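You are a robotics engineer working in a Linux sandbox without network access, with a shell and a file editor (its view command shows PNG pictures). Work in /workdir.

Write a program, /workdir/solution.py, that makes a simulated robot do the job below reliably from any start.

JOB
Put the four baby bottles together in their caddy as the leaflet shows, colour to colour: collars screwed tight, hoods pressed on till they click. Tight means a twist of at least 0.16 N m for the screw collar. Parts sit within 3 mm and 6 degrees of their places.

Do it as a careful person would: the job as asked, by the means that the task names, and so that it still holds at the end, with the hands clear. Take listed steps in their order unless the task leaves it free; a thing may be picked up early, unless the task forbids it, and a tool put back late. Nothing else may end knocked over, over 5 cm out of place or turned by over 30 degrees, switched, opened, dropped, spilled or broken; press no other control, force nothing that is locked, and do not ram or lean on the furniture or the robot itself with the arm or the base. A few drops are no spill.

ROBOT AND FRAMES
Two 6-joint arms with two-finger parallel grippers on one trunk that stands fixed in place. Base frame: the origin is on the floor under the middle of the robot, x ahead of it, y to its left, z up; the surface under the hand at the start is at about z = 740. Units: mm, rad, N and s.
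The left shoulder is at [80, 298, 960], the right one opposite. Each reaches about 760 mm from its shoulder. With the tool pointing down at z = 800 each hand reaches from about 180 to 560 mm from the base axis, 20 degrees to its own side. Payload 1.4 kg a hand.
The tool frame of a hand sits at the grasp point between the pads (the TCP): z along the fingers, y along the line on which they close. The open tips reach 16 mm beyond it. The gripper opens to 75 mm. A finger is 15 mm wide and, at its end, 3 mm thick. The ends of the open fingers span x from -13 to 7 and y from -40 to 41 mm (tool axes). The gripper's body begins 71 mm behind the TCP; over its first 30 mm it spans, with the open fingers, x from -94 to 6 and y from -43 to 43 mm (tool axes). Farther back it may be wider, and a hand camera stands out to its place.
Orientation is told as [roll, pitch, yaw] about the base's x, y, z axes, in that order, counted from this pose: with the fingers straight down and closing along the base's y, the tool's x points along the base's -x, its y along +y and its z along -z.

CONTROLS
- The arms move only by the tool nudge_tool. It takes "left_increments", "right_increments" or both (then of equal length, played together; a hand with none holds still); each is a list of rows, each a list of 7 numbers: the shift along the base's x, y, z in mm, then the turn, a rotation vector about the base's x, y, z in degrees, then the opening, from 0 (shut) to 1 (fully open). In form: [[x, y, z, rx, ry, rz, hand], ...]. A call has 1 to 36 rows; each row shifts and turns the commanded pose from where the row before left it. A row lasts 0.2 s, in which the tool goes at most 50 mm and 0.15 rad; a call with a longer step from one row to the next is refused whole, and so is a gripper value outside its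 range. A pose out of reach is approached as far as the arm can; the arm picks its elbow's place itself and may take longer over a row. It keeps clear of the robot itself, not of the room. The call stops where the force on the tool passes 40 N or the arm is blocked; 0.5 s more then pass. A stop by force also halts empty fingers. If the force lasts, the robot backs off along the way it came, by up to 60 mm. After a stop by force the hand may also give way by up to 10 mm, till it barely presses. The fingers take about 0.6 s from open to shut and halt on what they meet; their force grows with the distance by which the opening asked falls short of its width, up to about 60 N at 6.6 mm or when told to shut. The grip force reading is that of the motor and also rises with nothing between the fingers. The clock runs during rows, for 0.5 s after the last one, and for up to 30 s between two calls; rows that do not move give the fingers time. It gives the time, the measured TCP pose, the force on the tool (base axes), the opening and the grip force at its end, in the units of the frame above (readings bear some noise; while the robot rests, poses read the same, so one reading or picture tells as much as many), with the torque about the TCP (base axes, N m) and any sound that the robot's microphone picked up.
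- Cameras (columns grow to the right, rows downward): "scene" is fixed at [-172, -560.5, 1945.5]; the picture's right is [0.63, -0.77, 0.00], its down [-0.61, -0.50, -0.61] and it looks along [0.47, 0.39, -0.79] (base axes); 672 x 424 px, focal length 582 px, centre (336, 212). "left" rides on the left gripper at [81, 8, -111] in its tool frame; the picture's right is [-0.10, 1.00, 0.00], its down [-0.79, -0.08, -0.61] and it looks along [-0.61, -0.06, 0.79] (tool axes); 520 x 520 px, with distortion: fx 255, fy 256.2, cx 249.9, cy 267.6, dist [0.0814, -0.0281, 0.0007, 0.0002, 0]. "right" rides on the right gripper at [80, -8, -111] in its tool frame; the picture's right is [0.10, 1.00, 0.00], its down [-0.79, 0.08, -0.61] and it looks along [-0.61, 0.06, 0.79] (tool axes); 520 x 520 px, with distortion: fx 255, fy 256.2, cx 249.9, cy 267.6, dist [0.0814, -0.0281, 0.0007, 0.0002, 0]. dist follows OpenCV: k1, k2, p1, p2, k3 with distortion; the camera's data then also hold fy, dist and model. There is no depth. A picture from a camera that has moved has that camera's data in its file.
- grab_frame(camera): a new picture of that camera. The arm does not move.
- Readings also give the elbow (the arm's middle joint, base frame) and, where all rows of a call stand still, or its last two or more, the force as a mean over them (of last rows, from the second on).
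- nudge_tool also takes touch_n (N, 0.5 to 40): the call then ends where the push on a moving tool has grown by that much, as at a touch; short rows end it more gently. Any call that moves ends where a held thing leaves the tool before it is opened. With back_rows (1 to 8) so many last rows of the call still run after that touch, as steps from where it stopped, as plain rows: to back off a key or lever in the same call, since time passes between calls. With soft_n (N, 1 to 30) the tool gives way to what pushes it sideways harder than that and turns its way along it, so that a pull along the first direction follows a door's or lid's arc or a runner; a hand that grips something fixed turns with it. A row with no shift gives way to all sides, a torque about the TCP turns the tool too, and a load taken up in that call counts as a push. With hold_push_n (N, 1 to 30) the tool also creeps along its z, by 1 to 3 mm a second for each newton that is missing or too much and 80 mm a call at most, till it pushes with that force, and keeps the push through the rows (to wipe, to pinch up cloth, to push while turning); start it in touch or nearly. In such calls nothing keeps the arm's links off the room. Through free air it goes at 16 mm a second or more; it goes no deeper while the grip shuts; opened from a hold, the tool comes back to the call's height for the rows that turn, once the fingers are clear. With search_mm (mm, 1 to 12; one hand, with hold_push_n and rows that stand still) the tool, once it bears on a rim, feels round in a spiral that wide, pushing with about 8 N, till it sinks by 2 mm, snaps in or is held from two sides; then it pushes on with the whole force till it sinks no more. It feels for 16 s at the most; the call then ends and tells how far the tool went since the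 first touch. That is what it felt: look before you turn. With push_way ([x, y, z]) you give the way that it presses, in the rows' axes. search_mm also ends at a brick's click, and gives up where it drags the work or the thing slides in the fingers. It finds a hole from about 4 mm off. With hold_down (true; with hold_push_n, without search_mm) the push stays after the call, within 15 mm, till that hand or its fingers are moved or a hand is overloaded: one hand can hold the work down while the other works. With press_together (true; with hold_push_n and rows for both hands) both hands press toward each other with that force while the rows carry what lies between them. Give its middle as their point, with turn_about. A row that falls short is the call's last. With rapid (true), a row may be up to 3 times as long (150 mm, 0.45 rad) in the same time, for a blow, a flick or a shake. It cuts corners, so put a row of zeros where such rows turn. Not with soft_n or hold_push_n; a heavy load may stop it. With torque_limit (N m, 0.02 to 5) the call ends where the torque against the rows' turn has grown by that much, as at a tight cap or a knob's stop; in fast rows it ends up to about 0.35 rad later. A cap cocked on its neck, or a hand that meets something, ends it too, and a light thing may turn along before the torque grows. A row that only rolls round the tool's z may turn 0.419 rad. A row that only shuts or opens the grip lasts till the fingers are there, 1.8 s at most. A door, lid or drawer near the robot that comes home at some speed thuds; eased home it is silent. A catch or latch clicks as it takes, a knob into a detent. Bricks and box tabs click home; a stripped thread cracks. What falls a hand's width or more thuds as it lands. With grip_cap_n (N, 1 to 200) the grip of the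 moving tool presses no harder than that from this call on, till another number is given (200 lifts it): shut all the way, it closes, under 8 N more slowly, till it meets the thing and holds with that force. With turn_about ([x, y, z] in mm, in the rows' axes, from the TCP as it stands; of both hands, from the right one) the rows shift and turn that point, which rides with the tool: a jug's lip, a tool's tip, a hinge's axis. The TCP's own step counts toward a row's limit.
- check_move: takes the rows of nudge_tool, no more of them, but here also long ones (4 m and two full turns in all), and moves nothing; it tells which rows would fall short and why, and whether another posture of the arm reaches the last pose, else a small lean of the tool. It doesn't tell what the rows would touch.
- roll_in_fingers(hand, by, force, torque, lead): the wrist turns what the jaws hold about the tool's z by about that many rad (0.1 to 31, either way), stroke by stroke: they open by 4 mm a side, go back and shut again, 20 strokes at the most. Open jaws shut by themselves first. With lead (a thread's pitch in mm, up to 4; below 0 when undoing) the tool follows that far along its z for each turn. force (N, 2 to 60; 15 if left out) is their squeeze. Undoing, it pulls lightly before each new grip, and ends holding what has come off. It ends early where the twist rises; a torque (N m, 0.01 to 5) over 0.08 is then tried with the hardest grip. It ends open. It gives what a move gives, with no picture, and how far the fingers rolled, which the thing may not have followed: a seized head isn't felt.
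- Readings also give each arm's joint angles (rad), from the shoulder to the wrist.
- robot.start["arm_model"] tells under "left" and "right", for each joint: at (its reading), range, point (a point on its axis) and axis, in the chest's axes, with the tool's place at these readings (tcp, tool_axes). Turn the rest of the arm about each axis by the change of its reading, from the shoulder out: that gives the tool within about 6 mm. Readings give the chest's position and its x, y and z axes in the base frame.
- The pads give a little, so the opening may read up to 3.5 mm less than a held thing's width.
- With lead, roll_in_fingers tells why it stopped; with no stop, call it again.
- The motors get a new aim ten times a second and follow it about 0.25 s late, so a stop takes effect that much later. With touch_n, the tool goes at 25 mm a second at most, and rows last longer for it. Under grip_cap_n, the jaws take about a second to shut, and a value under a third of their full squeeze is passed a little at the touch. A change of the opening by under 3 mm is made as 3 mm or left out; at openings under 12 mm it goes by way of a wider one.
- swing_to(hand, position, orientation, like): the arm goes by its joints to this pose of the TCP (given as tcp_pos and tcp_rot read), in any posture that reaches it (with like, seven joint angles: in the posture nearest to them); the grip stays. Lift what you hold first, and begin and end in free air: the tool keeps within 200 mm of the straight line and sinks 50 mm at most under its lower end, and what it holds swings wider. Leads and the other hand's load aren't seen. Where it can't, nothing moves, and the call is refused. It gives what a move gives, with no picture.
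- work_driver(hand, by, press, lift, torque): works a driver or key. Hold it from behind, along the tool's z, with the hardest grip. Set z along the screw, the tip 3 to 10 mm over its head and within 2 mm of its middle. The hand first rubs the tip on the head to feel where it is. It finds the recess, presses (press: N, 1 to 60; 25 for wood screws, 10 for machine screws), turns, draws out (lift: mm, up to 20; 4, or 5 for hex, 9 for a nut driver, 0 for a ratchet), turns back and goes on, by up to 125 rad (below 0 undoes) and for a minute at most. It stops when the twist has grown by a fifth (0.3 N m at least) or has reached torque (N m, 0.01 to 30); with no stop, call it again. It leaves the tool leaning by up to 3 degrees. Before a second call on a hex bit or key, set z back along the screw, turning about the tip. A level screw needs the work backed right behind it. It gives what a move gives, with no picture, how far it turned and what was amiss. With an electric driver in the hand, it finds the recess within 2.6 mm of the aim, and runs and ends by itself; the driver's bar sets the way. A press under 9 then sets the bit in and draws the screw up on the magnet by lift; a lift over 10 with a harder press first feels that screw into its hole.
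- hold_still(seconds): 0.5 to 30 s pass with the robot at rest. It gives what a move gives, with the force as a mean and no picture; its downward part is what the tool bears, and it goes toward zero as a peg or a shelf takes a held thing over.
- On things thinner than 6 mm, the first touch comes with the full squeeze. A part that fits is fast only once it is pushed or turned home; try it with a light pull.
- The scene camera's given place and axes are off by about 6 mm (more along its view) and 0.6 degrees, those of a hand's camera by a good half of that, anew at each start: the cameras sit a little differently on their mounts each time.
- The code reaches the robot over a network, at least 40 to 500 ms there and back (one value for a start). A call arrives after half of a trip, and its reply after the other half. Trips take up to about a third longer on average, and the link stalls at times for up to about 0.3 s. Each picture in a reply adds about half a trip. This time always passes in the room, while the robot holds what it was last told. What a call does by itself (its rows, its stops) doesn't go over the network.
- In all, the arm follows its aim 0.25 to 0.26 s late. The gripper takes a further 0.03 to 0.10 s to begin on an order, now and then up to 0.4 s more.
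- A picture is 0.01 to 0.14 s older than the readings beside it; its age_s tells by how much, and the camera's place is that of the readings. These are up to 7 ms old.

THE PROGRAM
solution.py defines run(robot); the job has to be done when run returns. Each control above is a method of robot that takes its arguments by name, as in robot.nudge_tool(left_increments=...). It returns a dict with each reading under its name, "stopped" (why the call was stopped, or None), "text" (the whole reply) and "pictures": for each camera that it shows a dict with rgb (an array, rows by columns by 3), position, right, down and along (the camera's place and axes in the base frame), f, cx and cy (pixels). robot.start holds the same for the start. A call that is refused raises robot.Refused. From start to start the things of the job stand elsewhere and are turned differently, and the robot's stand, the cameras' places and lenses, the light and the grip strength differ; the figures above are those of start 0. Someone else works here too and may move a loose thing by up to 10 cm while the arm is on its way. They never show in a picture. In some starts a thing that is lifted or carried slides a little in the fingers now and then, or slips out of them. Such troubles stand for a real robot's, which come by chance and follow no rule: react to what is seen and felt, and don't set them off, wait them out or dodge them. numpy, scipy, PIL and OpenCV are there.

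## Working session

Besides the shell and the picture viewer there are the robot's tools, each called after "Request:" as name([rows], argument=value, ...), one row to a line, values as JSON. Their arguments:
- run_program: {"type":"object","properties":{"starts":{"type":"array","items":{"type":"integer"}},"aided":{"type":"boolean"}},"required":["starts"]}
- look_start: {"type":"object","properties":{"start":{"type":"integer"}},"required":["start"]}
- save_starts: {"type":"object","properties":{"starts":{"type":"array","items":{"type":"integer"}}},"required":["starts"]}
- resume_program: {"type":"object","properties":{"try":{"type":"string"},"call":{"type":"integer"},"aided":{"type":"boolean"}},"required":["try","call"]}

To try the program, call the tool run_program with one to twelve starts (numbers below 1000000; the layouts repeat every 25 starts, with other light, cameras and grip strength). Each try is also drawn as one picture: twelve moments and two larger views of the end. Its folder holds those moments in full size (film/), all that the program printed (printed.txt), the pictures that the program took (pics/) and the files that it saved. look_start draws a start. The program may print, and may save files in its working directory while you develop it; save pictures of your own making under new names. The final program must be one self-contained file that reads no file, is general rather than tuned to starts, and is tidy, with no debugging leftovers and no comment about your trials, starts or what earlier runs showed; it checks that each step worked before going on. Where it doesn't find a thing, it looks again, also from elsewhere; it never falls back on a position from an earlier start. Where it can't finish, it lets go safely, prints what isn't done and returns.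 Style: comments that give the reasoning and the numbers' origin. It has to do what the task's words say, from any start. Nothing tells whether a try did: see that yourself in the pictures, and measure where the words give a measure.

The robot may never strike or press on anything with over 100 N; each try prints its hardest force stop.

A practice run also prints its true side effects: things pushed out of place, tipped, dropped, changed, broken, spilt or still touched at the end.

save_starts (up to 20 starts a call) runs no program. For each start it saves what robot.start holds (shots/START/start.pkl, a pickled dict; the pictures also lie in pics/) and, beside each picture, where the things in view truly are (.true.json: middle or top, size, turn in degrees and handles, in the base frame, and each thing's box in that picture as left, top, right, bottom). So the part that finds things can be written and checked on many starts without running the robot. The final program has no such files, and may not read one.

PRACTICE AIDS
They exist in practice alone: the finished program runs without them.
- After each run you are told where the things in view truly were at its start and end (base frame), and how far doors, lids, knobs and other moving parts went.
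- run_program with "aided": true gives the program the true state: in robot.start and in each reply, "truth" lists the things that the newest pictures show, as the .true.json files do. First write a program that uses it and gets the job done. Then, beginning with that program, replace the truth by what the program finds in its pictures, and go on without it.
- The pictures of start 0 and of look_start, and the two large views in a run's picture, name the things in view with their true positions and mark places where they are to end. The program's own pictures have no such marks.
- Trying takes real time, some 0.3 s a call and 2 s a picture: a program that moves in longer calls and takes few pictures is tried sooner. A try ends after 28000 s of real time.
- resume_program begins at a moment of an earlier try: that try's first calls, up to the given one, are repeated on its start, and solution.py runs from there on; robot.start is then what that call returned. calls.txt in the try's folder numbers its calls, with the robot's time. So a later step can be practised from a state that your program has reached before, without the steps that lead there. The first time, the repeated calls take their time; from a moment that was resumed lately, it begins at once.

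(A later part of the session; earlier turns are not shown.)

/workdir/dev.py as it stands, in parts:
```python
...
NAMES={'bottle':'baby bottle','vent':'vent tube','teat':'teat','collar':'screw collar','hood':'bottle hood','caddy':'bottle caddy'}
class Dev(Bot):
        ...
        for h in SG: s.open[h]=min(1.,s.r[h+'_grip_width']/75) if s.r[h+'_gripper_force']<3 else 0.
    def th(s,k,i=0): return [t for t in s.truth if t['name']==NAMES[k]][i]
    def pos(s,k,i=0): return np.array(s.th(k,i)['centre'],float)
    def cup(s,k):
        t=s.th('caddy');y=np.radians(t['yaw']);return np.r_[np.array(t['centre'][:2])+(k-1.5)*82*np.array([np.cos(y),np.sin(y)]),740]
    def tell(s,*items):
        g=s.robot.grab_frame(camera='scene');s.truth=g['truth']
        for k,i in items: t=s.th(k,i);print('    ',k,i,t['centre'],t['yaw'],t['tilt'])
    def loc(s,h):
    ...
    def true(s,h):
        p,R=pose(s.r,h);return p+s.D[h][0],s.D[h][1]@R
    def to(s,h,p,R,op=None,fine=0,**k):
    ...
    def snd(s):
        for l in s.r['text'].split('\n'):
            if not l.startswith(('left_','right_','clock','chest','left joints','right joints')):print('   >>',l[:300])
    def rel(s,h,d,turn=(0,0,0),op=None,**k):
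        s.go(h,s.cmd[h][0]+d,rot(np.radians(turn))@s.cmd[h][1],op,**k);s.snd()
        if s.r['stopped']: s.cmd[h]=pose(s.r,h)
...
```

```bash
cd /workdir && cat e1.py; python3 -c "
import pickle,json,glob
for n in (0,12,19):
    f=glob.glob(f'shots/{n}/pics/*scene*.true.json')
    t=json.load(open(f[0]))
    for x in t: 
        if 'vent' in x['name'] or 'caddy' in x['name']: print(n,x['name'],x['centre'],x['yaw'],x['tilt'])
"; cat runs/006_start0/calls.txt | head -30; sed -n 1,40p runs/006_start0/printed.txt | cut -c1-220
```

```text
def run(robot):
    import os,sys
    print(os.getcwd(),os.path.exists('/workdir/kin.py'))
    b=Bot(robot)
    print(robot.start.keys())
    for i in range(3): b.go('left',*b.cmd['left'])
    print(b.r['text'])
    g=b.pic('left');print(g.keys(),g['text'])
    # survey
    for h,az in (('left',30),('left',0),('left',-35),('right',-30),('right',0),('right',35)):
        s=SG[h];a=np.radians(az)
        b.go(h,[60+330*np.cos(a),300*s+330*np.sin(a),1050],ori(az,25));b.pic(h,'survey')
        if az==-35: b.go(h,[390,300,1050],ori(0,25))
    b.go('right',[390,-300,1050],ori(0,25))
    # leaflet
    b.go('left',[560,120,1020],ori(-20,40));b.pic('left','leaf')
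    b.go('left',[620,60,1010],ori(-15,50));b.pic('left','leaf')
    b.go('left',[560,130,900],ori(-15,25));b.pic('left','caddy')
    b.go('left',[560,90,830],ori(-15,30));b.pic('left','caddy')
    b.go('left',[560,130,900],ori(-15,25))
    b.go('left',[453,242,900],ori(0,0));b.pic('left','bottle')
    b.go('left',[453,242,865],ori(0,0));b.pic('left','bottle')
    b.go('left',[453,242,950],ori(0,0))
    b.go('left',[390,300,1050],ori(0,25))
    b.go('right',[400,-384,900],ori(0,0));b.pic('right','vent')
    b.go('right',[400,-384,840],ori(0,0));b.pic('right','vent')
    b.go('right',[400,-384,900],ori(0,0))
    b.go('right',[385,-123,880],ori(20,0));b.pic('right','collar')
    b.go('right',[385,-123,790],ori(20,0));b.pic('right','collar')
    b.go('right',[330,-35,830],ori(30,0));b.pic('right','teat')
    b.go('right',[330,-35,805],ori(30,20));b.pic('right','teat')
    b.go('right',[330,-135,950],ori(30,0))
    b.save()
1 0.1 s grab_frame
2 2.1 s nudge_tool
3 2.2 s grab_frame
4 3.1 s nudge_tool
5 5.7 s hold_still
6 5.8 s grab_frame
7 6.6 s nudge_tool
8 7.4 s nudge_tool
9 8.2 s nudge_tool
10 9.2 s nudge_tool
11 9.9 s nudge_tool
12 10.0 s grab_frame
13 12.1 s nudge_tool
14 12.1 s grab_frame
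15 13.2 s nudge_tool
16 13.2 s grab_frame
17 13.4 s grab_frame
18 14.8 s nudge_tool
19 15.6 s nudge_tool
20 15.7 s grab_frame
21 16.1 s grab_frame
22 16.9 s nudge_tool
23 17.0 s grab_frame
24 17.8 s nudge_tool
25 17.9 s grab_frame
26 17.9 s grab_frame
27 20.8 s nudge_tool
28 20.9 s grab_frame
29 21.0 s grab_frame
30 23.7 s nudge_tool
   loc 462 0.18 [-4.6  2.4  3.1] [0.3 1.8 1.5]
 l t 2.1 cmd [497.6 349.6 896.9] err [-0.6 -1.   1.4] [0.1 0.  0.1] F [6.4, 0.4, -0.1] [0.02, 0.1, -0.04] w 75.0 0.1  []
   loc 442 0.23 [-6.3 -2.8 -2.2] [-1.   2.6  1.3]
 l t 3.1 cmd [499.3 354.8 872.2] err [ 1.2 -2.3  3.6] [-0.3  0.  -0.1] F [-1.3, -0.3, 1.5] [-0.06, 0.08, 0.01] w 75.0 0.1  []
   loc 412 0.26 [-6.7 -3.  -2.4] [-1.3  2.5  1.2]
[493. 352. 790.]
 l t 6.6 cmd [499.7 355.  872.4] err [ 1.  -2.5  3.5] [-0.6 -0.2 -0.3] F [0.1, 0.7, 0.5] [-0.02, 0.03, -0.03] w 75.0 0.1  []
 l t 7.4 cmd [499.  357.1 869.6] err [ 1.1 -1.8  3.6] [-0.4 -0.2 -0. ] F [0.5, 0.3, 0.9] [-0.01, 0.03, -0.05] w 75.0 0.0  []
 l t 8.2 cmd [498.7 356.9 869. ] err [ 0.5 -1.7  3.3] [-0.4 -0.1 -0.1] F [-0.5, 0.0, 1.2] [-0.03, 0.01, 0.01] w 75.0 0.0  []
 l t 9.2 cmd [499.7 355.  814.4] err [ 1.2 -1.1  2.4] [-0.2 -0.3 -0.2] F [-3.2, -0.6, 1.8] [-0.06, 0.1, -0.08] w 75.0 0.1  []
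 l t 9.9 cmd [498.8 356.  812.5] err [ 0.8 -0.5  2.1] [-0.2 -0.2 -0.2] F [-0.6, -0.6, 1.9] [-0.08, 0.07, 0.0] w 75.0 0.1  []
   loc 372 0.33 [-6.9 -2.7 -2.7] [-1.6  2.3  1.1]
 l t 12.1 cmd [498.8 356.  812.5] err [ 0.3 -0.3  1.1] [-0.1 -0.2 -0.1] F [0.3, 0.3, 1.4] [-0.01, 0.12, 0.0] w 52.8 21.8  []
     bottle 0 [492.0, 353.0, 790.0] -177.0 0
 l t 13.2 cmd [498.8 356.  872.5] err [-2.7 -1.9 -6.7] [-0.2  0.4 -0.2] F [-0.6, 0.0, -3.0] [0.04, -0.11, 0.0] w 52.8 22.1  []
   loc 230 0.28 [-7.4 -2.5 -3.8] [-1.3  2.1  1.5]
     bottle 0 [489.0, 352.0, 841.0] -177.0 1
 l t 14.8 cmd [569.5 257.5 863.8] err [-1.4  0.4 -0.6] [-0.3 -0.   0.4] F [-8.2, 1.1, -0.4] [-0.01, -0.06, 0.0] w 52.8 21.8  []
 l t 15.6 cmd [570.7 257.2 864.2] err [-1.3  0.1 -0. ] [-0.3 -0.1  0.3] F [-2.7, 0.6, -1.3] [-0.03, -0.06, 0.02] w 52.8 21.9  []
   loc 507 0.37 [-6.9  2.  -2.8] [-0.4  2.7  1.5]
     bottle 0 [562.0, 259.0, 840.0] 172.0 1
[562.147 254.981 740.   ]
 l t 16.9 cmd [570.9 253.1 864.2] err [-1.1  1.4 -0.4] [-0.3  0.1  0.1] F [-6.0, 1.3, -1.1] [-0.03, -0.09, -0.1] w 52.8 22.1  []
     bottle 0 [562.0, 257.0, 840.0] 171.0 1
 l t 17.8 cmd [571.  251.1 864.2] err [-1.3  1.1 -0.4] [-0.3  0.1  0. ] F [-1.7, 0.6, -0.4] [0.0, -0.01, -0.02] w 52.8 21.3  []
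     bottle 0 [562.0, 255.0, 840.0] 171.0 1
   loc 512 0.36 [-6.9  2.4 -2.6] [-0.4  2.7  1.4]
 l t 20.8 cmd [571.  251.1 809.2] err [-0.9  0.3 11.5] [-0.3 -0.2 -0. ] F [-0.4, 0.7, 5.7] [-0.07, 0.2, -0.07] w 52.8 21.9  []
     bottle 0 [563.0, 253.0, 798.0] 171.0 1
     caddy 0 [560.0, 132.0, 756.0] -91.0 0
 l t 23.7 cmd [571.  251.1 789.2] err [ 3.   1.4 30.3] [ 0.  -1.1  0.2] F [-4.8, -0.4, 10.6] [0.0, 0.18, -0.01] w 52.2 22.9  []
     bottle 0 [565.0, 254.0, 799.0] 170.0 2
     caddy 0 [560.0, 132.0, 756.0] -91.0 0
 l t 25.8 cmd [571.  251.1 809.2] err [ 2.5  0.6 12.1] [ 0.  -1.1  0.1] F [-2.6, 0.1, 2.8] [0.04, -0.02, 0.0] w 52.2 23.1  []
     bottle 0 [565.0, 254.0, 799.0] 170.0 2
     caddy 0 [560.0, 132.0, 756.0] -91.0 0
 l t 27.3 cmd [571.  251.1 809.2] err [ 2.8  1.6 11.9] [ 0.6 -1.2  1.2] F [-2.4, 0.1, 3.8] [-0.01, -0.03, 0.08] w 52.2 23.0  []
     bottle 0 [565.0, 255.0, 799.0] 161.0 3
     caddy 0 [560.0, 132.0, 756.0] -91.0 0
 l t 28.8 cmd [571.  251.1 809.2] err [ 2.1  1.  11.9] [ 0.5 -1.   0.6] F [-3.7, 0.8, 2.9] [0.07, -0.07, 0.13] w 52.2 23.0  []Traceback (most recent call last):
  File "<string>", line 7, in <module>
    if 'vent' in x['name'] or 'caddy' in x['name']: print(n,x['name'],x['centre'],x['yaw'],x['tilt'])
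                 ~^^^^^^^^
TypeError: string indices must be integers, not 'str'
```

View /workdir/tmp/leaf.png

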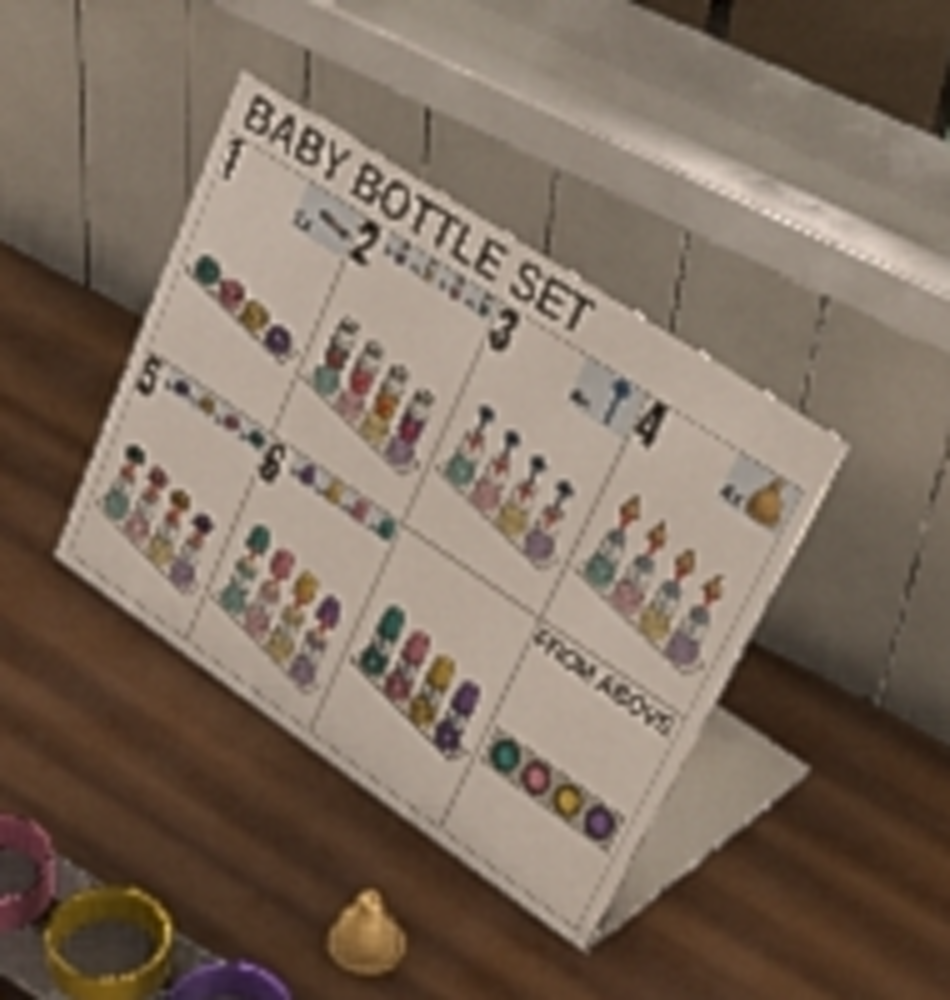

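```bash
cd /workdir && python3 -c "
import pickle,json,glob
for n in (12,):
    f=glob.glob(f'shots/{n}/pics/*scene*.true.json')
    t=json.load(open(f[0]))['things']
    for x in t: print(n,x['name'],x['centre'],x['yaw'],x['tilt'])
"
cat >> dev.py <<'E'
def look(b,h,name):
    g=b.robot.grab_frame(camera=h);b.truth=g['truth'];cv2.imwrite(name+'.png',g['pictures'][h]['rgb'][:,:,::-1])
def vaxis(t):
    y=np.radians(t['yaw']);T=np.radians(t['tilt']);return np.array([np.sin(T)*np.sin(y),-np.sin(T)*np.cos(y),np.cos(T)])
def pick(b,h,k,i,dz,R,cap,op=1.,up=100,off=np.zeros(3)):
    p=b.pos(k,i)+[0,0,dz]+off;z=R[:,2]
    b.to(h,p-z*60+[0,0,60],R,op=op);b.loc(h);p=b.pos(k,i)+[0,0,dz]+off
    b.to(h,p-z*45,R);b.loc(h);b.tell((k,i));p=b.pos(k,i)+[0,0,dz]+off
    b.to(h,p-z*45,R,fine=1);b.to(h,p,R,fine=2,v=12)
    b.rel(h,[0,0,0],op=0.,grip_cap_n=cap);b.tell((k,i));b.rel(h,[0,0,up],v=20);b.tell((k,i))
def servo(b,h,k,i,goal,n=3):
    for j in range(n):
        b.tell((k,i));e=goal-b.pos(k,i)
        if np.abs(e).max()<1.01:break
        b.rel(h,e,v=20)
E
cat > solution.py <<'E'
import sys;sys.path.insert(0,'/workdir')
from dev import *
def run(robot):
    b=Dev(robot);h='right'
    b.go(h,[360,-200,950],ori(20,10));b.loc(h)
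    pick(b,h,'bottle',0,25,ori(35,20),25,up=110)
    c=b.cup(2);R=ori(20,20)
    b.to(h,c+[0,0,175],R);b.loc(h);servo(b,h,'bottle',0,c+[0,0,100]);b.rel(h,[0,0,-46],v=8);b.tell(('bottle',0));b.rel(h,[0,0,0],op=1.);b.rel(h,[0,0,100]);b.tell(('bottle',0),('caddy',0))
    for i in range(4):print(b.th('vent',i),vaxis(b.th('vent',i)))
E
```

```text
12 bottle caddy [482.0, -90.0, 756.0] -90.0 0
12 baby bottle [360.0, -39.0, 790.0] -79.0 0
12 vent tube [544.0, -555.0, 753.0] -76.0 78
12 teat [272.0, -315.0, 760.0] -85.0 0
12 baby bottle [355.0, 74.0, 790.0] -128.0 0
12 vent tube [456.0, -559.0, 753.0] -66.0 78
12 teat [541.0, -379.0, 760.0] 64.0 0
12 baby bottle [674.0, 293.0, 790.0] 121.0 0
12 vent tube [341.0, -315.0, 753.0] 74.0 78
12 teat [398.0, -237.0, 760.0] 39.0 0
12 baby bottle [402.0, 231.0, 790.0] 36.0 0
12 vent tube [267.0, -540.0, 753.0] -174.0 78
12 teat [593.0, -269.0, 760.0] 96.0 0
12 screw collar [253.0, -389.0, 749.0] -17.0 0
12 bottle hood [292.0, 360.0, 764.0] -180.0 0
12 screw collar [261.0, -33.0, 749.0] 122.0 0
```

Request:
run_program(starts=[12], aided=true)

```text
start 12: the program ran to its end; ended at 33 s after 28 calls; force stops 0; side effects: none; picture: runs/008_start12/film.png
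truly, at the start (base frame, mm): bottle caddy middle [482.0, -90.0, 756.0], turned -90.0 degrees; baby bottle middle [360.0, -39.0, 790.0], turned -79.0 degrees; vent tube middle [544.0, -555.0, 753.0], turned -76.0 degrees; teat middle [272.0, -315.0, 760.0], turned -85.0 degrees; baby bottle middle [355.0, 74.0, 790.0], turned -128.0 degrees; vent tube middle [456.0, -559.0, 753.0], turned -66.0 degrees; teat middle [541.0, -379.0, 760.0], turned 64.0 degrees; baby bottle middle [674.0, 293.0, 790.0], turned 121.0 degrees; vent tube middle [341.0, -315.0, 753.0], turned 74.0 degrees; teat middle [398.0, -237.0, 760.0], turned 39.0 degrees; baby bottle middle [402.0, 231.0, 790.0], turned 36.0 degrees; vent tube middle [267.0, -540.0, 753.0], turned -174.0 degrees; teat middle [593.0, -269.0, 760.0], turned 96.0 degrees; screw collar middle [253.0, -389.0, 749.0], turned -17.0 degrees; bottle hood middle [292.0, 360.0, 764.0], turned -180.0 degrees; screw collar middle [261.0, -33.0, 749.0], turned 122.0 degrees
truly, at the end (base frame, mm): bottle caddy middle [482.0, -90.0, 756.0], turned -90.0 degrees; baby bottle middle [483.0, -131.0, 798.0], turned -93.0 degrees; vent tube middle [544.0, -555.0, 753.0], turned -76.0 degrees; teat middle [272.0, -315.0, 760.0], turned -85.0 degrees; baby bottle middle [355.0, 74.0, 790.0], turned -128.0 degrees; vent tube middle [456.0, -559.0, 753.0], turned -66.0 degrees; teat middle [541.0, -379.0, 760.0], turned 64.0 degrees; baby bottle middle [674.0, 293.0, 790.0], turned 121.0 degrees; vent tube middle [341.0, -315.0, 753.0], turned 74.0 degrees; teat middle [398.0, -237.0, 760.0], turned 39.0 degrees; baby bottle middle [402.0, 231.0, 790.0], turned 36.0 degrees; vent tube middle [267.0, -540.0, 753.0], turned -174.0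 degrees; teat middle [593.0, -269.0, 760.0], turned 96.0 degrees; bottle hood middle [292.0, 360.0, 764.0], turned -180.0 degrees; screw collar middle [261.0, -33.0, 749.0], turned 122.0 degrees; bottle hood middle [453.0, 353.0, 764.0], turned -81.0 degrees
.9] [0.0, 0.04, 0.0] w 74.9 0.1  []
 r t 12.4 cmd [360.3 -34.8 816.1] err [-2.   0.8 -1.7] [-0.3  0.4  0. ] F [-2.7, -1.9, 0.8] [0.02, 0.03, 0.03] w 74.9 0.2  []
 r t 13.5 cmd [362.  -35.5 817.5] err [-0.5  2.4 -0.8] [-0.1  0.1 -0.1] F [-0.8, -0.4, -1.3] [0.05, -0.04, -0.06] w 74.9 0.2  []
 r t 14.6 cmd [361.  -36.8 817. ] err [ 1.   2.1 -0.7] [-0.1  0.1 -0.1] F [0.1, 1.5, 0.1] [-0.02, 0.02, -0.03] w 74.9 0.0  []
 r t 16.5 cmd [361.  -36.8 817. ] err [ 0.7  1.6 -1.4] [-0.2  0.1  0.1] F [0.4, 0.6, -0.2] [0.0, 0.03, -0.02] w 52.8 24.6  []
     bottle 0 [359.0, -38.0, 790.0] -78.0 0
 r t 19.1 cmd [361.  -36.8 927. ] err [-1.3 -1.4 -5.4] [-0.6  0.6  0.2] F [1.9, 1.7, -1.0] [0.0, -0.05, 0.03] w 52.8 25.1  []
     bottle 0 [356.0, -40.0, 897.0] -78.0 1
 r t 21.6 cmd [ 482.3 -126.8  916.1] err [ 0.1  0.9 -1.7] [-0.3  0.2  0.1] F [-8.0, -4.4, -2.7] [0.01, -0.03, 0.08] w 52.8 25.1  []
   loc 496 0.24 [-2.7 -4.1 -0.2] [-0.2  0.2  0.2]
     bottle 0 [479.0, -128.0, 890.0] -93.0 0
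 r t 24.3 cmd [ 485.3 -129.8  866.1] err [1.1 1.  1.7] [-0.3  0.1 -0.1] F [0.5, -0.7, 0.3] [-0.02, 0.07, -0.05] w 52.8 24.4  []
     bottle 0 [482.0, -130.0, 844.0] -93.0 0
 r t 25.9 cmd [ 485.3 -130.8  862.1] err [0.3 0.5 1. ] [-0.3  0.2 -0.1] F [-0.1, 0.3, -0.4] [-0.06, 0.03, -0.03] w 52.8 24.8  []
     bottle 0 [482.0, -132.0, 839.0] -93.0 0
 r t 28.6 cmd [ 485.3 -130.8  816.1] err [0.9 1.3 6.2] [-0.3  0.  -0. ] F [3.9, 1.4, 3.9] [-0.1, 0.12, -0.05] w 52.8 24.6  []
     bottle 0 [483.0, -131.0, 798.0] -93.0 0
 r t 30.4 cmd [ 485.3 -130.8  816.1] err [1.1 1.7 4.2] [-0.2 -0.1 -0. ] F [0.2, 0.7, 0.6] [-0.03, 0.03, -0.01] w 74.6 0.1  []
 r t 31.9 cmd [ 485.3 -130.8  916.1] err [ 0.7  2.2 -2.7] [-0.3  0.4  0.1] F [-1.4, -0.9, -1.7] [-0.02, -0.05, 0.01] w 74.6 0.1  []
     bottle 0 [483.0, -131.0, 798.0] -93.0 0
     caddy 0 [482.0, -90.0, 756.0] -90.0 0
{'name': 'vent tube', 'centre': [544.0, -555.0, 753.0], 'size': [41.0, 40.0, 88.0], 'yaw': -76.0, 'tilt': 78, 'foot_top_z': [724.0, 781.0]} [-0.949 -0.237  0.208]
{'name': 'vent tube', 'centre': [456.0, -559.0, 753.0], 'size': [41.0, 40.0, 88.0], 'yaw': -66.0, 'tilt': 78, 'foot_top_z': [724.0, 781.0]} [-0.894 -0.398  0.208]
{'name': 'vent tube', 'centre': [341.0, -315.0, 753.0], 'size': [41.0, 40.0, 88.0], 'yaw': 74.0, 'tilt': 78, 'foot_top_z': [724.0, 781.0]} [ 0.94  -0.27   0.208]
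{'name': 'vent tube', 'centre': [267.0, -540.0, 753.0], 'size': [41.0, 40.0, 88.0], 'yaw': -174.0, 'tilt': 78, 'foot_top_z': [724.0, 781.0]} [-0.102  0.973  0.208]
```

View /workdir/runs/008_start12/film.png

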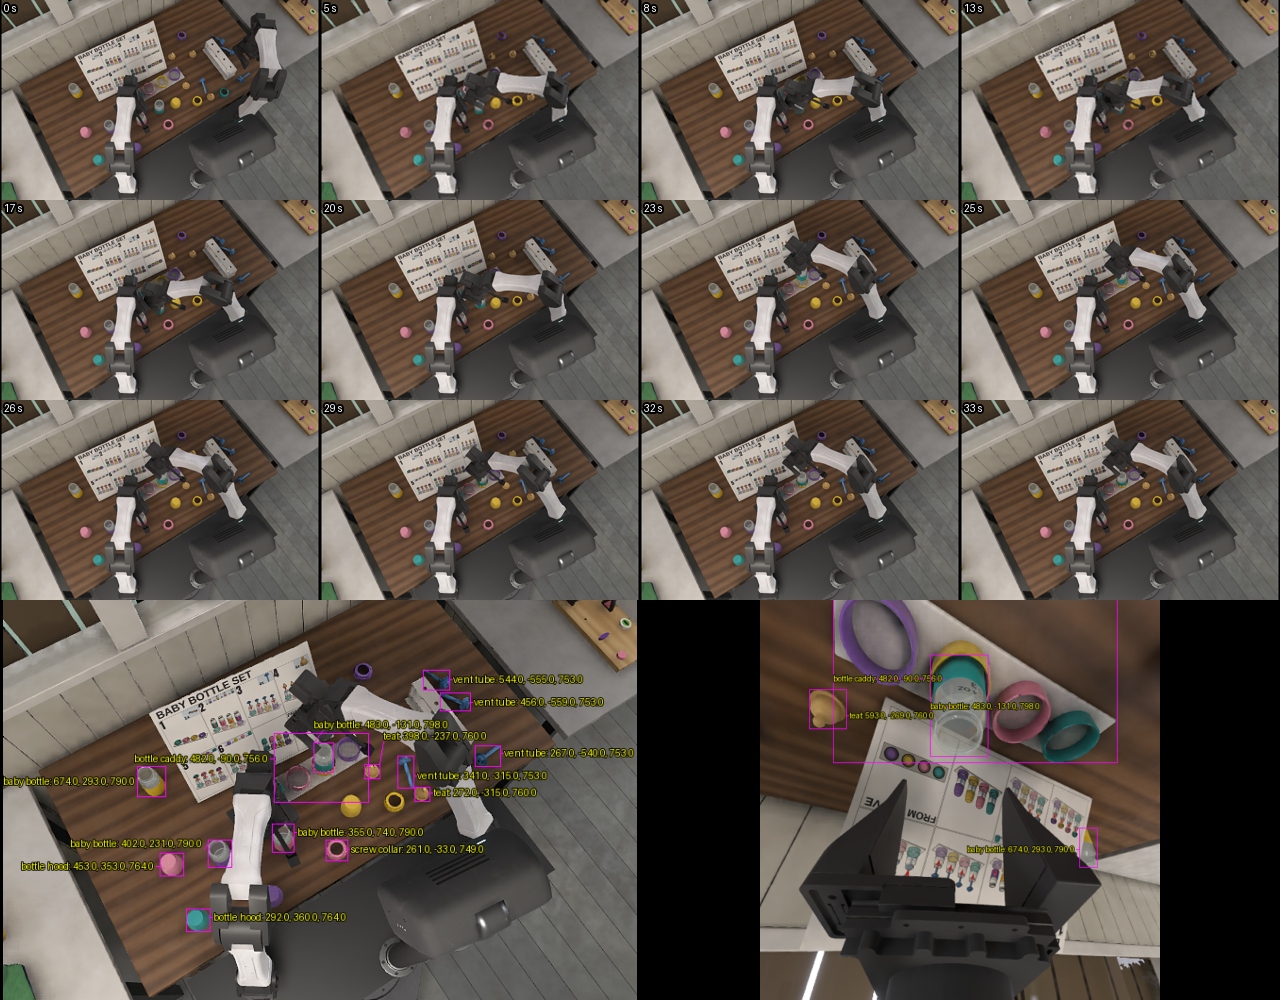

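```bash
cd /workdir && python3 - <<'E'
s=open('dev.py').read()
s=s.replace("    def th(s,k,i=0): return [t for t in s.truth if t['name']==NAMES[k]][i]",
"""    def th(s,k,i=0):
        L=[t for t in s.truth if t['name']==NAMES[k]]
        if isinstance(i,int): return L[i]
        q=pose(s.r,i)[0] if isinstance(i,str) else np.array(i)
        return min(L,key=lambda t:np.linalg.norm(t['centre']-q)) if L else dict(centre=[0,0,0],yaw=0,tilt=0)""")
s=s.replace("        s.snd()\n    def snd","        s.snd()\n    def snd")
open('dev.py','w').write(s)
s=open('kin.py').read()
s=s.replace("""print(tag,h[0],'t',r['clock'],'cmd',s.cmd[h][0].round(1),'err',""","""if s.quiet: return
        print(tag,h[0],'cmd',s.cmd[h][0].round(0),'err',""").replace(",list(r.get('pictures',{})))",")").replace("class Bot:","class Bot:\n    quiet=False")
open('kin.py','w').write(s)
E
cat > solution.py <<'E'
import sys;sys.path.insert(0,'/workdir')
from dev import *
def run(robot):
    b=Dev(robot);h='right';b.quiet=True
    b.tell(('vent',2));t=b.th('vent',2);a=vaxis(t);top=b.pos('vent',2)+44*a
    az=np.degrees(np.arctan2(a[1],a[0]));R=ori(az,-33)
    b.to(h,top+[0,0,160],R,op=.55);b.loc(h)
    p=top+a*(-10+13+1.5)-np.cross([0,0,0],a)
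    tip=top-8*a;p=tip-R@[2,0,15]
    b.to(h,p-R[:,2]*50,R);b.loc(h);b.tell(('vent',2));b.to(h,p-R[:,2]*15,R,fine=2);b.loc(h);look(b,h,'v0');b.to(h,p,R,fine=2,v=8);look(b,h,'v1')
    b.quiet=False
    b.rel(h,[0,0,0],op=0.,grip_cap_n=15);b.tell(('vent',2));look(b,h,'v2');b.rel(h,[0,0,60],v=20);b.tell(('vent',2));look(b,h,'v3')
    b.quiet=True
    b.rel(h,[0,0,130]);c=b.pos('bottle',0);R=ori(15,45)
    b.to(h,c+[-10,0,170],R);b.tell(('vent',2));look(b,h,'v4')
    for j in range(3):
        b.tell(('vent',2));a=vaxis(b.th('vent',2));w=np.cross(a,[0,0,1]);b.rel(h,c+[0,0,105]-b.pos('vent',2),np.degrees(w))
    look(b,h,'v5');servo(b,h,'vent',2,c+[0,0,30]);look(b,h,'v6');b.quiet=False
    for j in range(4): b.rel(h,[0,0,-4],v=4);b.tell(('vent',2))
    look(b,h,'v7');b.rel(h,[0,0,0],op=.6);b.tell(('vent',2));b.rel(h,[-20,0,50]);b.tell(('vent',2),('bottle',0));look(b,h,'v8')
E
cat > mont.py <<'E'
import sys,cv2,glob,numpy as np
d=sorted(glob.glob('/workdir/runs/*'))[-1];n=int(sys.argv[1]);ims=[]
for f in sys.argv[2:]:
    for g in sorted(glob.glob(f if f[0]=='/' else d+'/'+f+'.png')):
        im=cv2.imread(g)[20:340,90:410];im=cv2.resize(cv2.convertScaleAbs(im,alpha=1.3),(420,420),interpolation=cv2.INTER_CUBIC);cv2.putText(im,g.split('/')[-1][:-4],(5,20),0,.6,(255,255,255),2);ims.append(im)
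while len(ims)%n:ims.append(ims[0]*0)
cv2.imwrite('/workdir/tmp/a.png',np.vstack([np.hstack(ims[i:i+n]) for i in range(0,len(ims),n)]))
E
```

```text
(no output)
```

Request:
resume_program(try="008_start12", call=28, aided=true)

```text
start 12: the program crashed; ended at 56 s after 20 calls; force stops 0; side effects: none; picture: runs/009_start12/film.png
truly, at the start (base frame, mm): bottle caddy middle [482.0, -90.0, 756.0], turned -90.0 degrees; baby bottle middle [360.0, -39.0, 790.0], turned -79.0 degrees; vent tube middle [544.0, -555.0, 753.0], turned -76.0 degrees; teat middle [272.0, -315.0, 760.0], turned -85.0 degrees; baby bottle middle [355.0, 74.0, 790.0], turned -128.0 degrees; vent tube middle [456.0, -559.0, 753.0], turned -66.0 degrees; teat middle [541.0, -379.0, 760.0], turned 64.0 degrees; baby bottle middle [674.0, 293.0, 790.0], turned 121.0 degrees; vent tube middle [341.0, -315.0, 753.0], turned 74.0 degrees; teat middle [398.0, -237.0, 760.0], turned 39.0 degrees; baby bottle middle [402.0, 231.0, 790.0], turned 36.0 degrees; vent tube middle [267.0, -540.0, 753.0], turned -174.0 degrees; teat middle [593.0, -269.0, 760.0], turned 96.0 degrees; screw collar middle [253.0, -389.0, 749.0], turned -17.0 degrees; bottle hood middle [292.0, 360.0, 764.0], turned -180.0 degrees; screw collar middle [261.0, -33.0, 749.0], turned 122.0 degrees
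truly, at the end (base frame, mm): bottle caddy middle [482.0, -90.0, 756.0], turned -90.0 degrees; baby bottle middle [483.0, -131.0, 798.0], turned -93.0 degrees; teat middle [272.0, -315.0, 760.0], turned -85.0 degrees; baby bottle middle [355.0, 74.0, 790.0], turned -128.0 degrees; teat middle [541.0, -379.0, 760.0], turned 64.0 degrees; baby bottle middle [674.0, 293.0, 790.0], turned 121.0 degrees; vent tube middle [333.0, -317.0, 753.0], turned 69.0 degrees; teat middle [394.0, -236.0, 760.0], turned 39.0 degrees; baby bottle middle [402.0, 231.0, 790.0], turned 36.0 degrees; vent tube middle [267.0, -540.0, 753.0], turned -174.0 degrees; teat middle [593.0, -269.0, 760.0], turned 96.0 degrees; screw collar middle [253.0, -389.0, 749.0], turned -17.0 degrees; bottle hood middle [292.0, 360.0, 764.0], turned -180.0 degrees; screw collar middle [261.0, -33.0, 749.0], turned 122.0 degrees; bottle hood middle [453.0, 353.0, 764.0], turned -81.0 degrees; screw collar middle [291.0, -237.0, 749.0], turned 111.0 degrees
     vent 2 [341.0, -315.0, 753.0] 74.0 78
UNREACH [ 382.371 -326.863  922.148] [-0.138  0.966  0.885  1.862  1.494  0.118]
   >> right hand out of reach, approached as far as the arm can: row 7 (row 7: joint 4 at its end (1 is at the shoulder); short by 15.0 mm and 0.07 rad)
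   loc 594 0.23 [-1.  -3.   0.4] [ 0.5 -0.3  0.1]
UNREACH [ 411.473 -331.915  813.478] [-0.139  1.267  0.736  1.714  1.501  0.124]
   loc 344 0.3 [-0.4 -2.4  0.1] [ 0.5 -0.1  0.2]
     vent 2 [341.0, -315.0, 753.0] 74.0 78
   loc 384 0.26 [ 0.3 -2.1 -0.5] [ 0.5 -0.6  0.1]
 r cmd [ 350. -396.  778.] err [37.8 73.2 -3.1] [  1.1 -20.3  12.1] F [-1.1, -0.1, 0.9] [-0.01, 0.0, 0.01] w 0.0 10.3 
     vent 2 [267.0, -540.0, 753.0] -174.0 78
 r cmd [ 350. -396.  838.] err [36.8 74.  -5.4] [  1.2 -19.9  12.2] F [-2.2, 0.0, -1.2] [0.02, -0.03, 0.05] w 0.0 10.1 
Traceback (most recent call last):
  File "solution.py", line 12, in run
    b.rel(h,[0,0,0],op=0.,grip_cap_n=15);b.tell(('vent',2));look(b,h,'v2');b.rel(h,[0,0,60],v=20);b.tell(('vent',2));look(b,h,'v3')
                                                                                                  ~~~~~~^^^^^^^^^^^^
  File "/workdir/dev.py", line 18, in tell
    for k,i in items: t=s.th(k,i);print('    ',k,i,t['centre'],t['yaw'],t['tilt'])
                        ~~~~^^^^^
  File "/workdir/dev.py", line 10, in th
    if isinstance(i,int): return L[i]
                                 ~^^^
IndexError: list index out of range
```

```bash
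cd /workdir && python3 mont.py 3 'v?'
```

```text
(no output)
```

View /workdir/tmp/a.png

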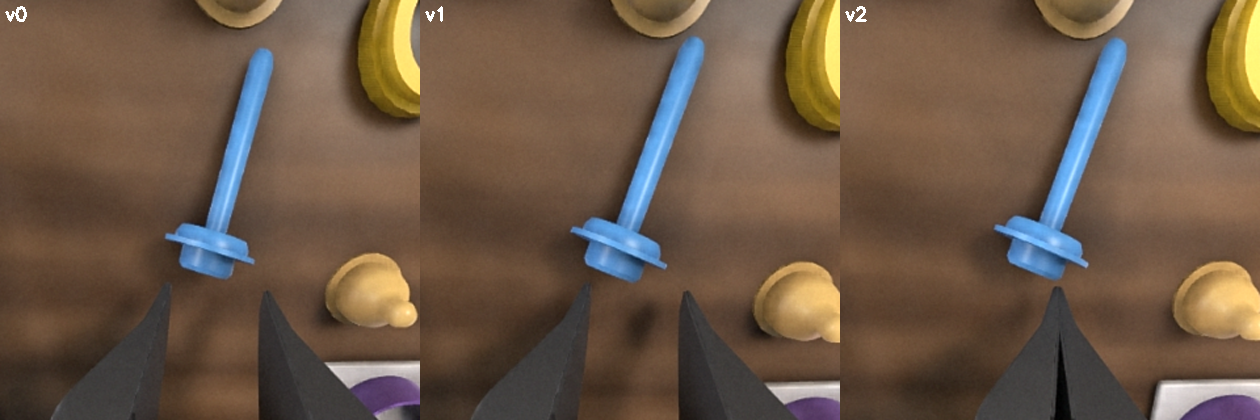

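```bash
cd /workdir && cat > solution.py <<'E'
import sys;sys.path.insert(0,'/workdir')
from dev import *
def run(robot):
    b=Dev(robot);h='right';b.quiet=True;V=('vent',[341,-315,753])
    b.tell(V);t=b.th(*V);a=vaxis(t);top=b.pos(*V)+44*a
    az=np.degrees(np.arctan2(a[1],a[0]));R=ori(az,-18)
    b.to(h,top+[0,0,140],ori(az,-8),op=.55);b.loc(h)
    tip=top-8*a+[0,0,-3];p=tip-R@[2,0,15]
    b.to(h,p-R[:,2]*40,R);b.loc(h);b.tell(V);b.to(h,p-R[:,2]*20,R,fine=2);b.loc(h);look(b,h,'v0');b.to(h,p,R,fine=2,v=8);look(b,h,'v1')
    b.quiet=False;V=('vent',h)
    b.rel(h,[0,0,0],op=0.,grip_cap_n=15);b.tell(V);look(b,h,'v2');b.rel(h,[0,0,40],v=20);b.tell(V);look(b,h,'v3')
    b.quiet=True
    b.to(h,p+[0,0,190],ori(0,10));c=b.pos('bottle',0);R=ori(15,60)
    b.to(h,c+[-10,0,170],R);b.tell(V);look(b,h,'v4')
    for j in range(3):
        b.tell(V);a=vaxis(b.th(*V));w=np.cross(a,[0,0,1]);b.rel(h,c+[0,0,105]-b.pos(*V),np.degrees(w))
    look(b,h,'v5');servo(b,h,*V,c+[0,0,30]);look(b,h,'v6');b.quiet=False
    for j in range(4): b.rel(h,[0,0,-4],v=4);b.tell(V)
    look(b,h,'v7');b.rel(h,[0,0,0],op=.6);b.tell(V);b.rel(h,[-20,0,50]);b.tell(V,('bottle',0));look(b,h,'v8')
E
```

```text
(no output)
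```

Request:
resume_program(try="008_start12", call=28, aided=true)

```text
start 12: the program ran to its end; ended at 84 s after 53 calls; force stops 0; side effects: none; picture: runs/010_start12/film.png
truly, at the start (base frame, mm): bottle caddy middle [482.0, -90.0, 756.0], turned -90.0 degrees; baby bottle middle [360.0, -39.0, 790.0], turned -79.0 degrees; vent tube middle [544.0, -555.0, 753.0], turned -76.0 degrees; teat middle [272.0, -315.0, 760.0], turned -85.0 degrees; baby bottle middle [355.0, 74.0, 790.0], turned -128.0 degrees; vent tube middle [456.0, -559.0, 753.0], turned -66.0 degrees; teat middle [541.0, -379.0, 760.0], turned 64.0 degrees; baby bottle middle [674.0, 293.0, 790.0], turned 121.0 degrees; vent tube middle [341.0, -315.0, 753.0], turned 74.0 degrees; teat middle [398.0, -237.0, 760.0], turned 39.0 degrees; baby bottle middle [402.0, 231.0, 790.0], turned 36.0 degrees; vent tube middle [267.0, -540.0, 753.0], turned -174.0 degrees; teat middle [593.0, -269.0, 760.0], turned 96.0 degrees; screw collar middle [253.0, -389.0, 749.0], turned -17.0 degrees; bottle hood middle [292.0, 360.0, 764.0], turned -180.0 degrees; screw collar middle [261.0, -33.0, 749.0], turned 122.0 degrees
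truly, at the end (base frame, mm): bottle caddy middle [482.0, -90.0, 756.0], turned -90.0 degrees; baby bottle middle [483.0, -131.0, 798.0], turned -93.0 degrees; vent tube middle [544.0, -555.0, 753.0], turned -76.0 degrees; teat middle [269.0, -316.0, 760.0], turned -92.0 degrees; baby bottle middle [355.0, 74.0, 790.0], turned -128.0 degrees; vent tube middle [456.0, -559.0, 753.0], turned -66.0 degrees; teat middle [541.0, -379.0, 760.0], turned 64.0 degrees; baby bottle middle [674.0, 293.0, 790.0], turned 121.0 degrees; vent tube middle [318.0, -334.0, 753.0], turned 23.0 degrees; teat middle [398.0, -237.0, 760.0], turned 39.0 degrees; baby bottle middle [402.0, 231.0, 790.0], turned 36.0 degrees; vent tube middle [267.0, -540.0, 753.0], turned -174.0 degrees; teat middle [593.0, -269.0, 760.0], turned 96.0 degrees; bottle hood middle [292.0, 360.0, 764.0], turned -180.0 degrees; screw collar middle [261.0, -33.0, 749.0], turned 122.0 degrees; bottle hood middle [453.0, 353.0, 764.0], turned -81.0 degrees
rm would meet the other arm; short by 31.0 mm and 0.07 rad)
     vent right [544.0, -555.0, 753.0] -76.0 78
   >> right hand out of reach, approached as far as the arm can: row 1 (row 1: the arm would meet the other arm; short by 35.0 mm and 0.07 rad)
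     vent right [544.0, -555.0, 753.0] -76.0 78
   >> right hand out of reach, approached as far as the arm can: row 1 (row 1: the arm would meet the other arm; short by 21.0 mm and 0.0 rad)
     vent right [544.0, -555.0, 753.0] -76.0 78
   >> right hand out of reach, approached as far as the arm can: row 1 (row 1: the arm would meet the other arm; short by 20.0 mm and 0.0 rad)
     vent right [544.0, -555.0, 753.0] -76.0 78
   >> right hand out of reach, approached as far as the arm can: row 1 (row 1: the arm would meet the other arm; short by 19.0 mm and 0.0 rad)
 r cmd [ 333. 2194. 1638.] err [  229.6 -2213.1  -587.8] [ 42.7 -98.7 -24.8] F [-1.2, -2.2, -1.4] [0.07, -0.03, 0.03] w 0.0 9.9 
   >> right hand out of reach, approached as far as the arm can: row 1 (row 1: the arm would meet the other arm; short by 4.0 mm and 0.0 rad)
     vent right [544.0, -555.0, 753.0] -76.0 78
 r cmd [ 333. 2194. 1634.] err [  229.6 -2213.1  -583.8] [ 42.7 -98.7 -24.8] F [-1.3, -1.2, -0.2] [0.04, -0.03, 0.03] w 0.0 10.3 
   >> right hand out of reach, approached as far as the arm can: row 1 (row 1: the arm would meet the other arm; short by 4.0 mm and 0.0 rad)
     vent right [544.0, -555.0, 753.0] -76.0 78
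 r cmd [ 333. 2194. 1630.] err [  229.6 -2213.1  -579.8] [ 42.7 -98.7 -24.8] F [-1.2, -1.4, -1.2] [0.01, 0.0, 0.0] w 0.0 10.1 
   >> right hand out of reach, approached as far as the arm can: row 1 (row 1: the arm would meet the other arm; short by 3.0 mm and 0.0 rad)
     vent right [544.0, -555.0, 753.0] -76.0 78
 r cmd [ 333. 2194. 1626.] err [  229.6 -2213.   -575.8] [ 42.7 -98.7 -24.8] F [-1.9, -1.5, -0.9] [0.05, -0.03, -0.01] w 0.0 10.8 
   >> right hand out of reach, approached as far as the arm can: row 1 (row 1: the arm would meet the other arm; short by 5.0 mm and 0.0 rad)
     vent right [544.0, -555.0, 753.0] -76.0 78
 r cmd [ 333. 2194. 1626.] err [  229.7 -2213.2  -576. ] [ 42.6 -98.6 -24.9] F [-1.5, -1.8, 0.2] [0.0, -0.01, 0.02] w 44.6 0.1 
     vent right [544.0, -555.0, 753.0] -76.0 78
 r cmd [ 313. 2194. 1676.] err [  232.8 -2212.7  -581.4] [ 42.  -98.2 -24.4] F [-0.5, -0.3, -1.8] [0.05, -0.05, 0.05] w 44.6 0.0 
     vent right [318.0, -334.0, 753.0] 23.0 78
     bottle 0 [483.0, -131.0, 798.0] -93.0 0
```

```bash
cd /workdir && python3 mont.py 3 'v?'
```

```text
(no output)
```

View /workdir/tmp/a.png

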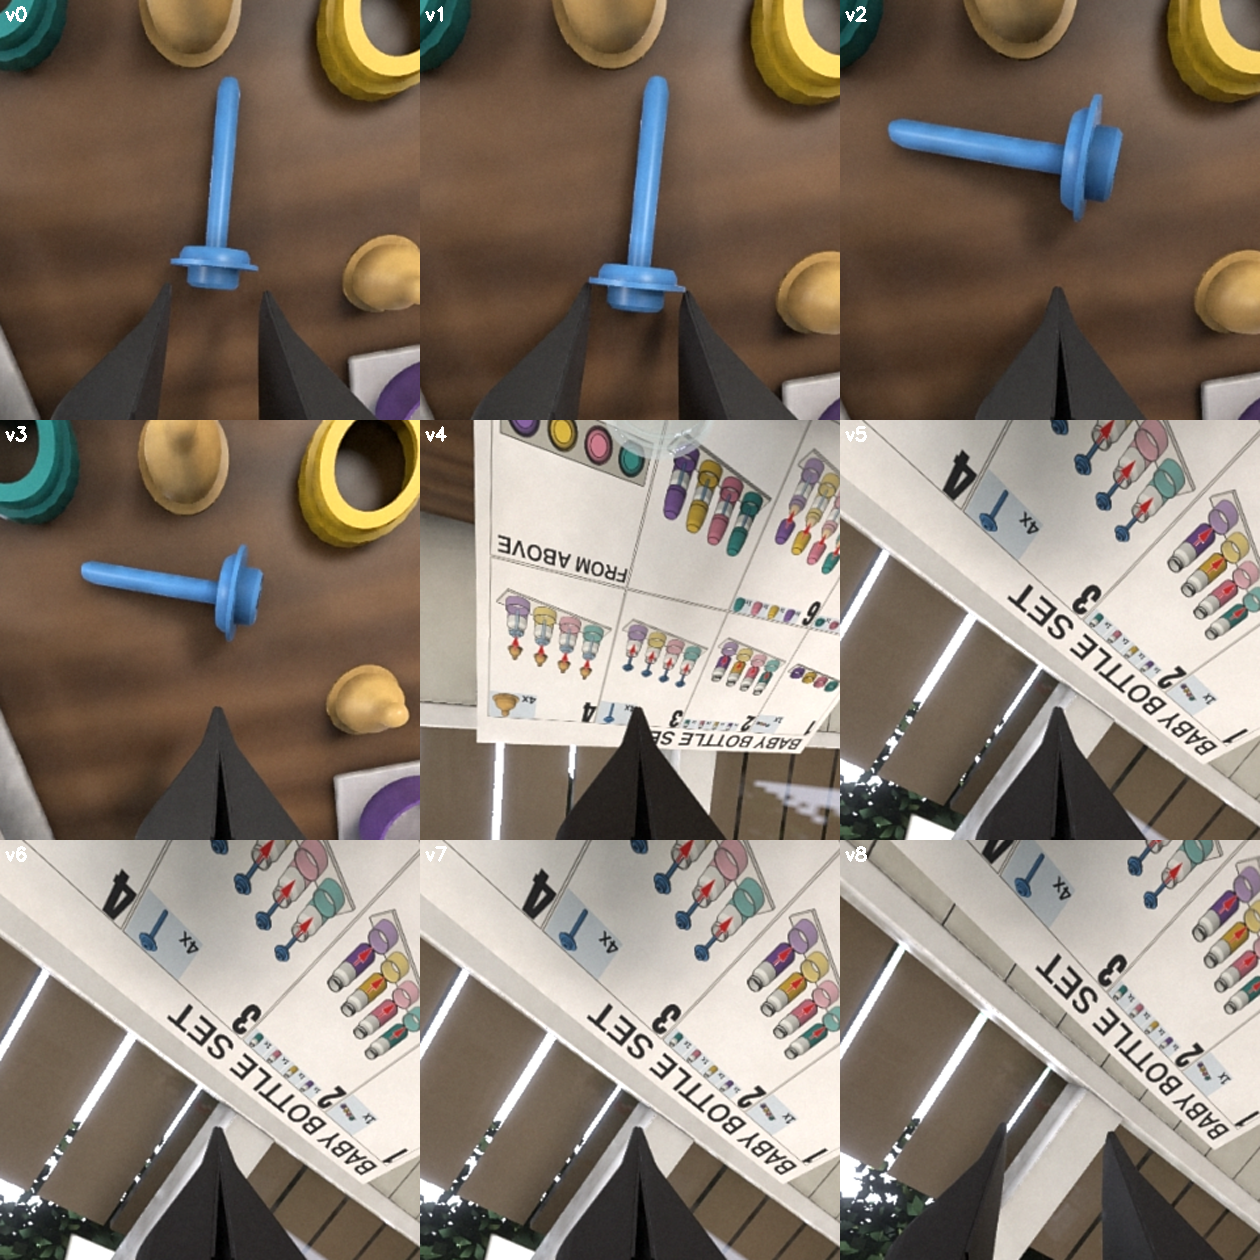

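```bash
cd /workdir && cat > solution.py <<'E'
import sys;sys.path.insert(0,'/workdir')
from dev import *
def run(robot):
    b=Dev(robot);h='right';b.quiet=True;out=[]
    import io,contextlib
    b.go(h,[345,-260,900],ori(10,0),op=0.);b.loc(h)
    for tilt in (0,-15,15,30,45,53):
        R=ori(10,tilt)
        with contextlib.redirect_stdout(io.StringIO()):
            b.to(h,[345,-260,800],R);b.loc(h);b.to(h,[345,-260,766],R,fine=1);L=[]
            for i in range(8):
                b.rel(h,[0,0,-4],v=4);v=b.loc(h);p,Rt=b.true(h);L.append((p,Rt,b.cmd[h][0].copy(),b.r[h+'_force'],pose(b.r,h)[0]))
        print(tilt,[round(l[0][2],1) for l in L],[l[3][2] for l in L],L[-1][1][2].round(3))
        out.append(L);b.rel(h,[0,0,50])
    b.save();pickle.dump(out,open('out.pkl','wb'))
E
```

```text
(no output)
```

Request:
run_program(starts=[0], aided=true)

```text
start 0: the program ran to its end; ended at 74 s after 128 calls; force stops 2, the hardest at 46 N; side effects: none; picture: runs/011_start0/film.png
truly, at the start (base frame, mm): bottle caddy middle [560.0, 132.0, 756.0], turned -91.0 degrees; baby bottle middle [493.0, 352.0, 790.0], turned -177.0 degrees; vent tube middle [548.0, -385.0, 753.0], turned 68.0 degrees; teat middle [330.0, -35.0, 760.0], turned 8.0 degrees; baby bottle middle [453.0, 242.0, 790.0], turned 150.0 degrees; vent tube middle [647.0, -384.0, 753.0], turned 136.0 degrees; teat middle [472.0, -18.0, 760.0], turned 119.0 degrees; baby bottle middle [623.0, 359.0, 790.0], turned -49.0 degrees; vent tube middle [582.0, -199.0, 753.0], turned -107.0 degrees; teat middle [661.0, -4.0, 760.0], turned 149.0 degrees; baby bottle middle [752.0, 442.0, 790.0], turned 114.0 degrees; vent tube middle [400.0, -384.0, 753.0], turned 55.0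 degrees; teat middle [658.0, -142.0, 760.0], turned 13.0 degrees; screw collar middle [385.0, -123.0, 749.0], turned -92.0 degrees; bottle hood middle [432.0, 532.0, 764.0], turned -18.0 degrees; screw collar middle [466.0, -132.0, 749.0], turned -92.0 degrees
truly, at the end (base frame, mm): bottle caddy middle [560.0, 132.0, 756.0], turned -91.0 degrees; baby bottle middle [493.0, 352.0, 790.0], turned -177.0 degrees; vent tube middle [548.0, -385.0, 753.0], turned 68.0 degrees; teat middle [330.0, -35.0, 760.0], turned 8.0 degrees; baby bottle middle [453.0, 242.0, 790.0], turned 150.0 degrees; vent tube middle [647.0, -384.0, 753.0], turned 136.0 degrees; teat middle [472.0, -18.0, 760.0], turned 119.0 degrees; baby bottle middle [623.0, 359.0, 790.0], turned -49.0 degrees; vent tube middle [582.0, -199.0, 753.0], turned -107.0 degrees; teat middle [661.0, -4.0, 760.0], turned 149.0 degrees; baby bottle middle [752.0, 442.0, 790.0], turned 114.0 degrees; vent tube middle [400.0, -384.0, 753.0], turned 55.0 degrees; teat middle [658.0, -142.0, 760.0], turned 13.0 degrees; screw collar middle [385.0, -123.0, 749.0], turned -92.0 degrees; bottle hood middle [432.0, 532.0, 764.0], turned -18.0 degrees; screw collar middle [466.0, -132.0, 749.0], turned -92.0 degrees
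   loc 596 0.25 [ 1.9 -0.1 -1.7] [-0.   0.6 -1.1]
0 [np.float64(763.5), np.float64(758.4), np.float64(754.3), np.float64(754.2), np.float64(754.2), np.float64(754.2), np.float64(754.5), np.float64(754.5)] [1.6, -0.1, 0.7, 4.6, 7.8, 10.7, 13.1, 15.5] [-0.001 -0.003 -1.   ]
-15 [np.float64(764.1), np.float64(759.6), np.float64(755.8), np.float64(755.3), np.float64(755.3), np.float64(755.3), np.float64(755.3), np.float64(755.3)] [0.4, 1.5, 1.7, 1.9, 5.8, 7.6, 9.0, 10.9] [ 0.257 -0.005 -0.966]
15 [np.float64(763.2), np.float64(759.2), np.float64(755.4), np.float64(755.6), np.float64(755.4), np.float64(755.4), np.float64(755.5), np.float64(755.4)] [1.2, 0.6, 3.3, 5.5, 11.2, 16.5, 21.5, 26.3] [-0.263  0.006 -0.965]
30 [np.float64(763.4), np.float64(759.2), np.float64(756.8), np.float64(756.7), np.float64(756.4), np.float64(756.5), np.float64(756.5), np.float64(756.8)] [2.9, 1.1, 5.4, 15.8, 22.5, 28.7, 35.0, 5.4] [-0.507  0.001 -0.862]
   >> stops so far: 1, the hardest at 45 N
45 [np.float64(761.1), np.float64(756.5), np.float64(756.0), np.float64(755.7), np.float64(756.0), np.float64(756.4), np.float64(755.9), np.float64(755.8)] [1.4, 2.3, 9.6, 17.4, 25.2, -1.4, 15.2, 18.9] [-0.755 -0.007 -0.656]
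   >> stops so far: 2, the hardest at 46 N
53 [np.float64(762.1), np.float64(758.4), np.float64(755.3), np.float64(755.5), np.float64(755.1), np.float64(755.1), np.float64(755.1), np.float64(755.0)] [3.9, 1.9, 1.7, 14.2, 13.4, 17.6, 21.5, 25.6] [-0.834 -0.001 -0.551]
   >> stops so far: 2, the hardest at 46 N
```

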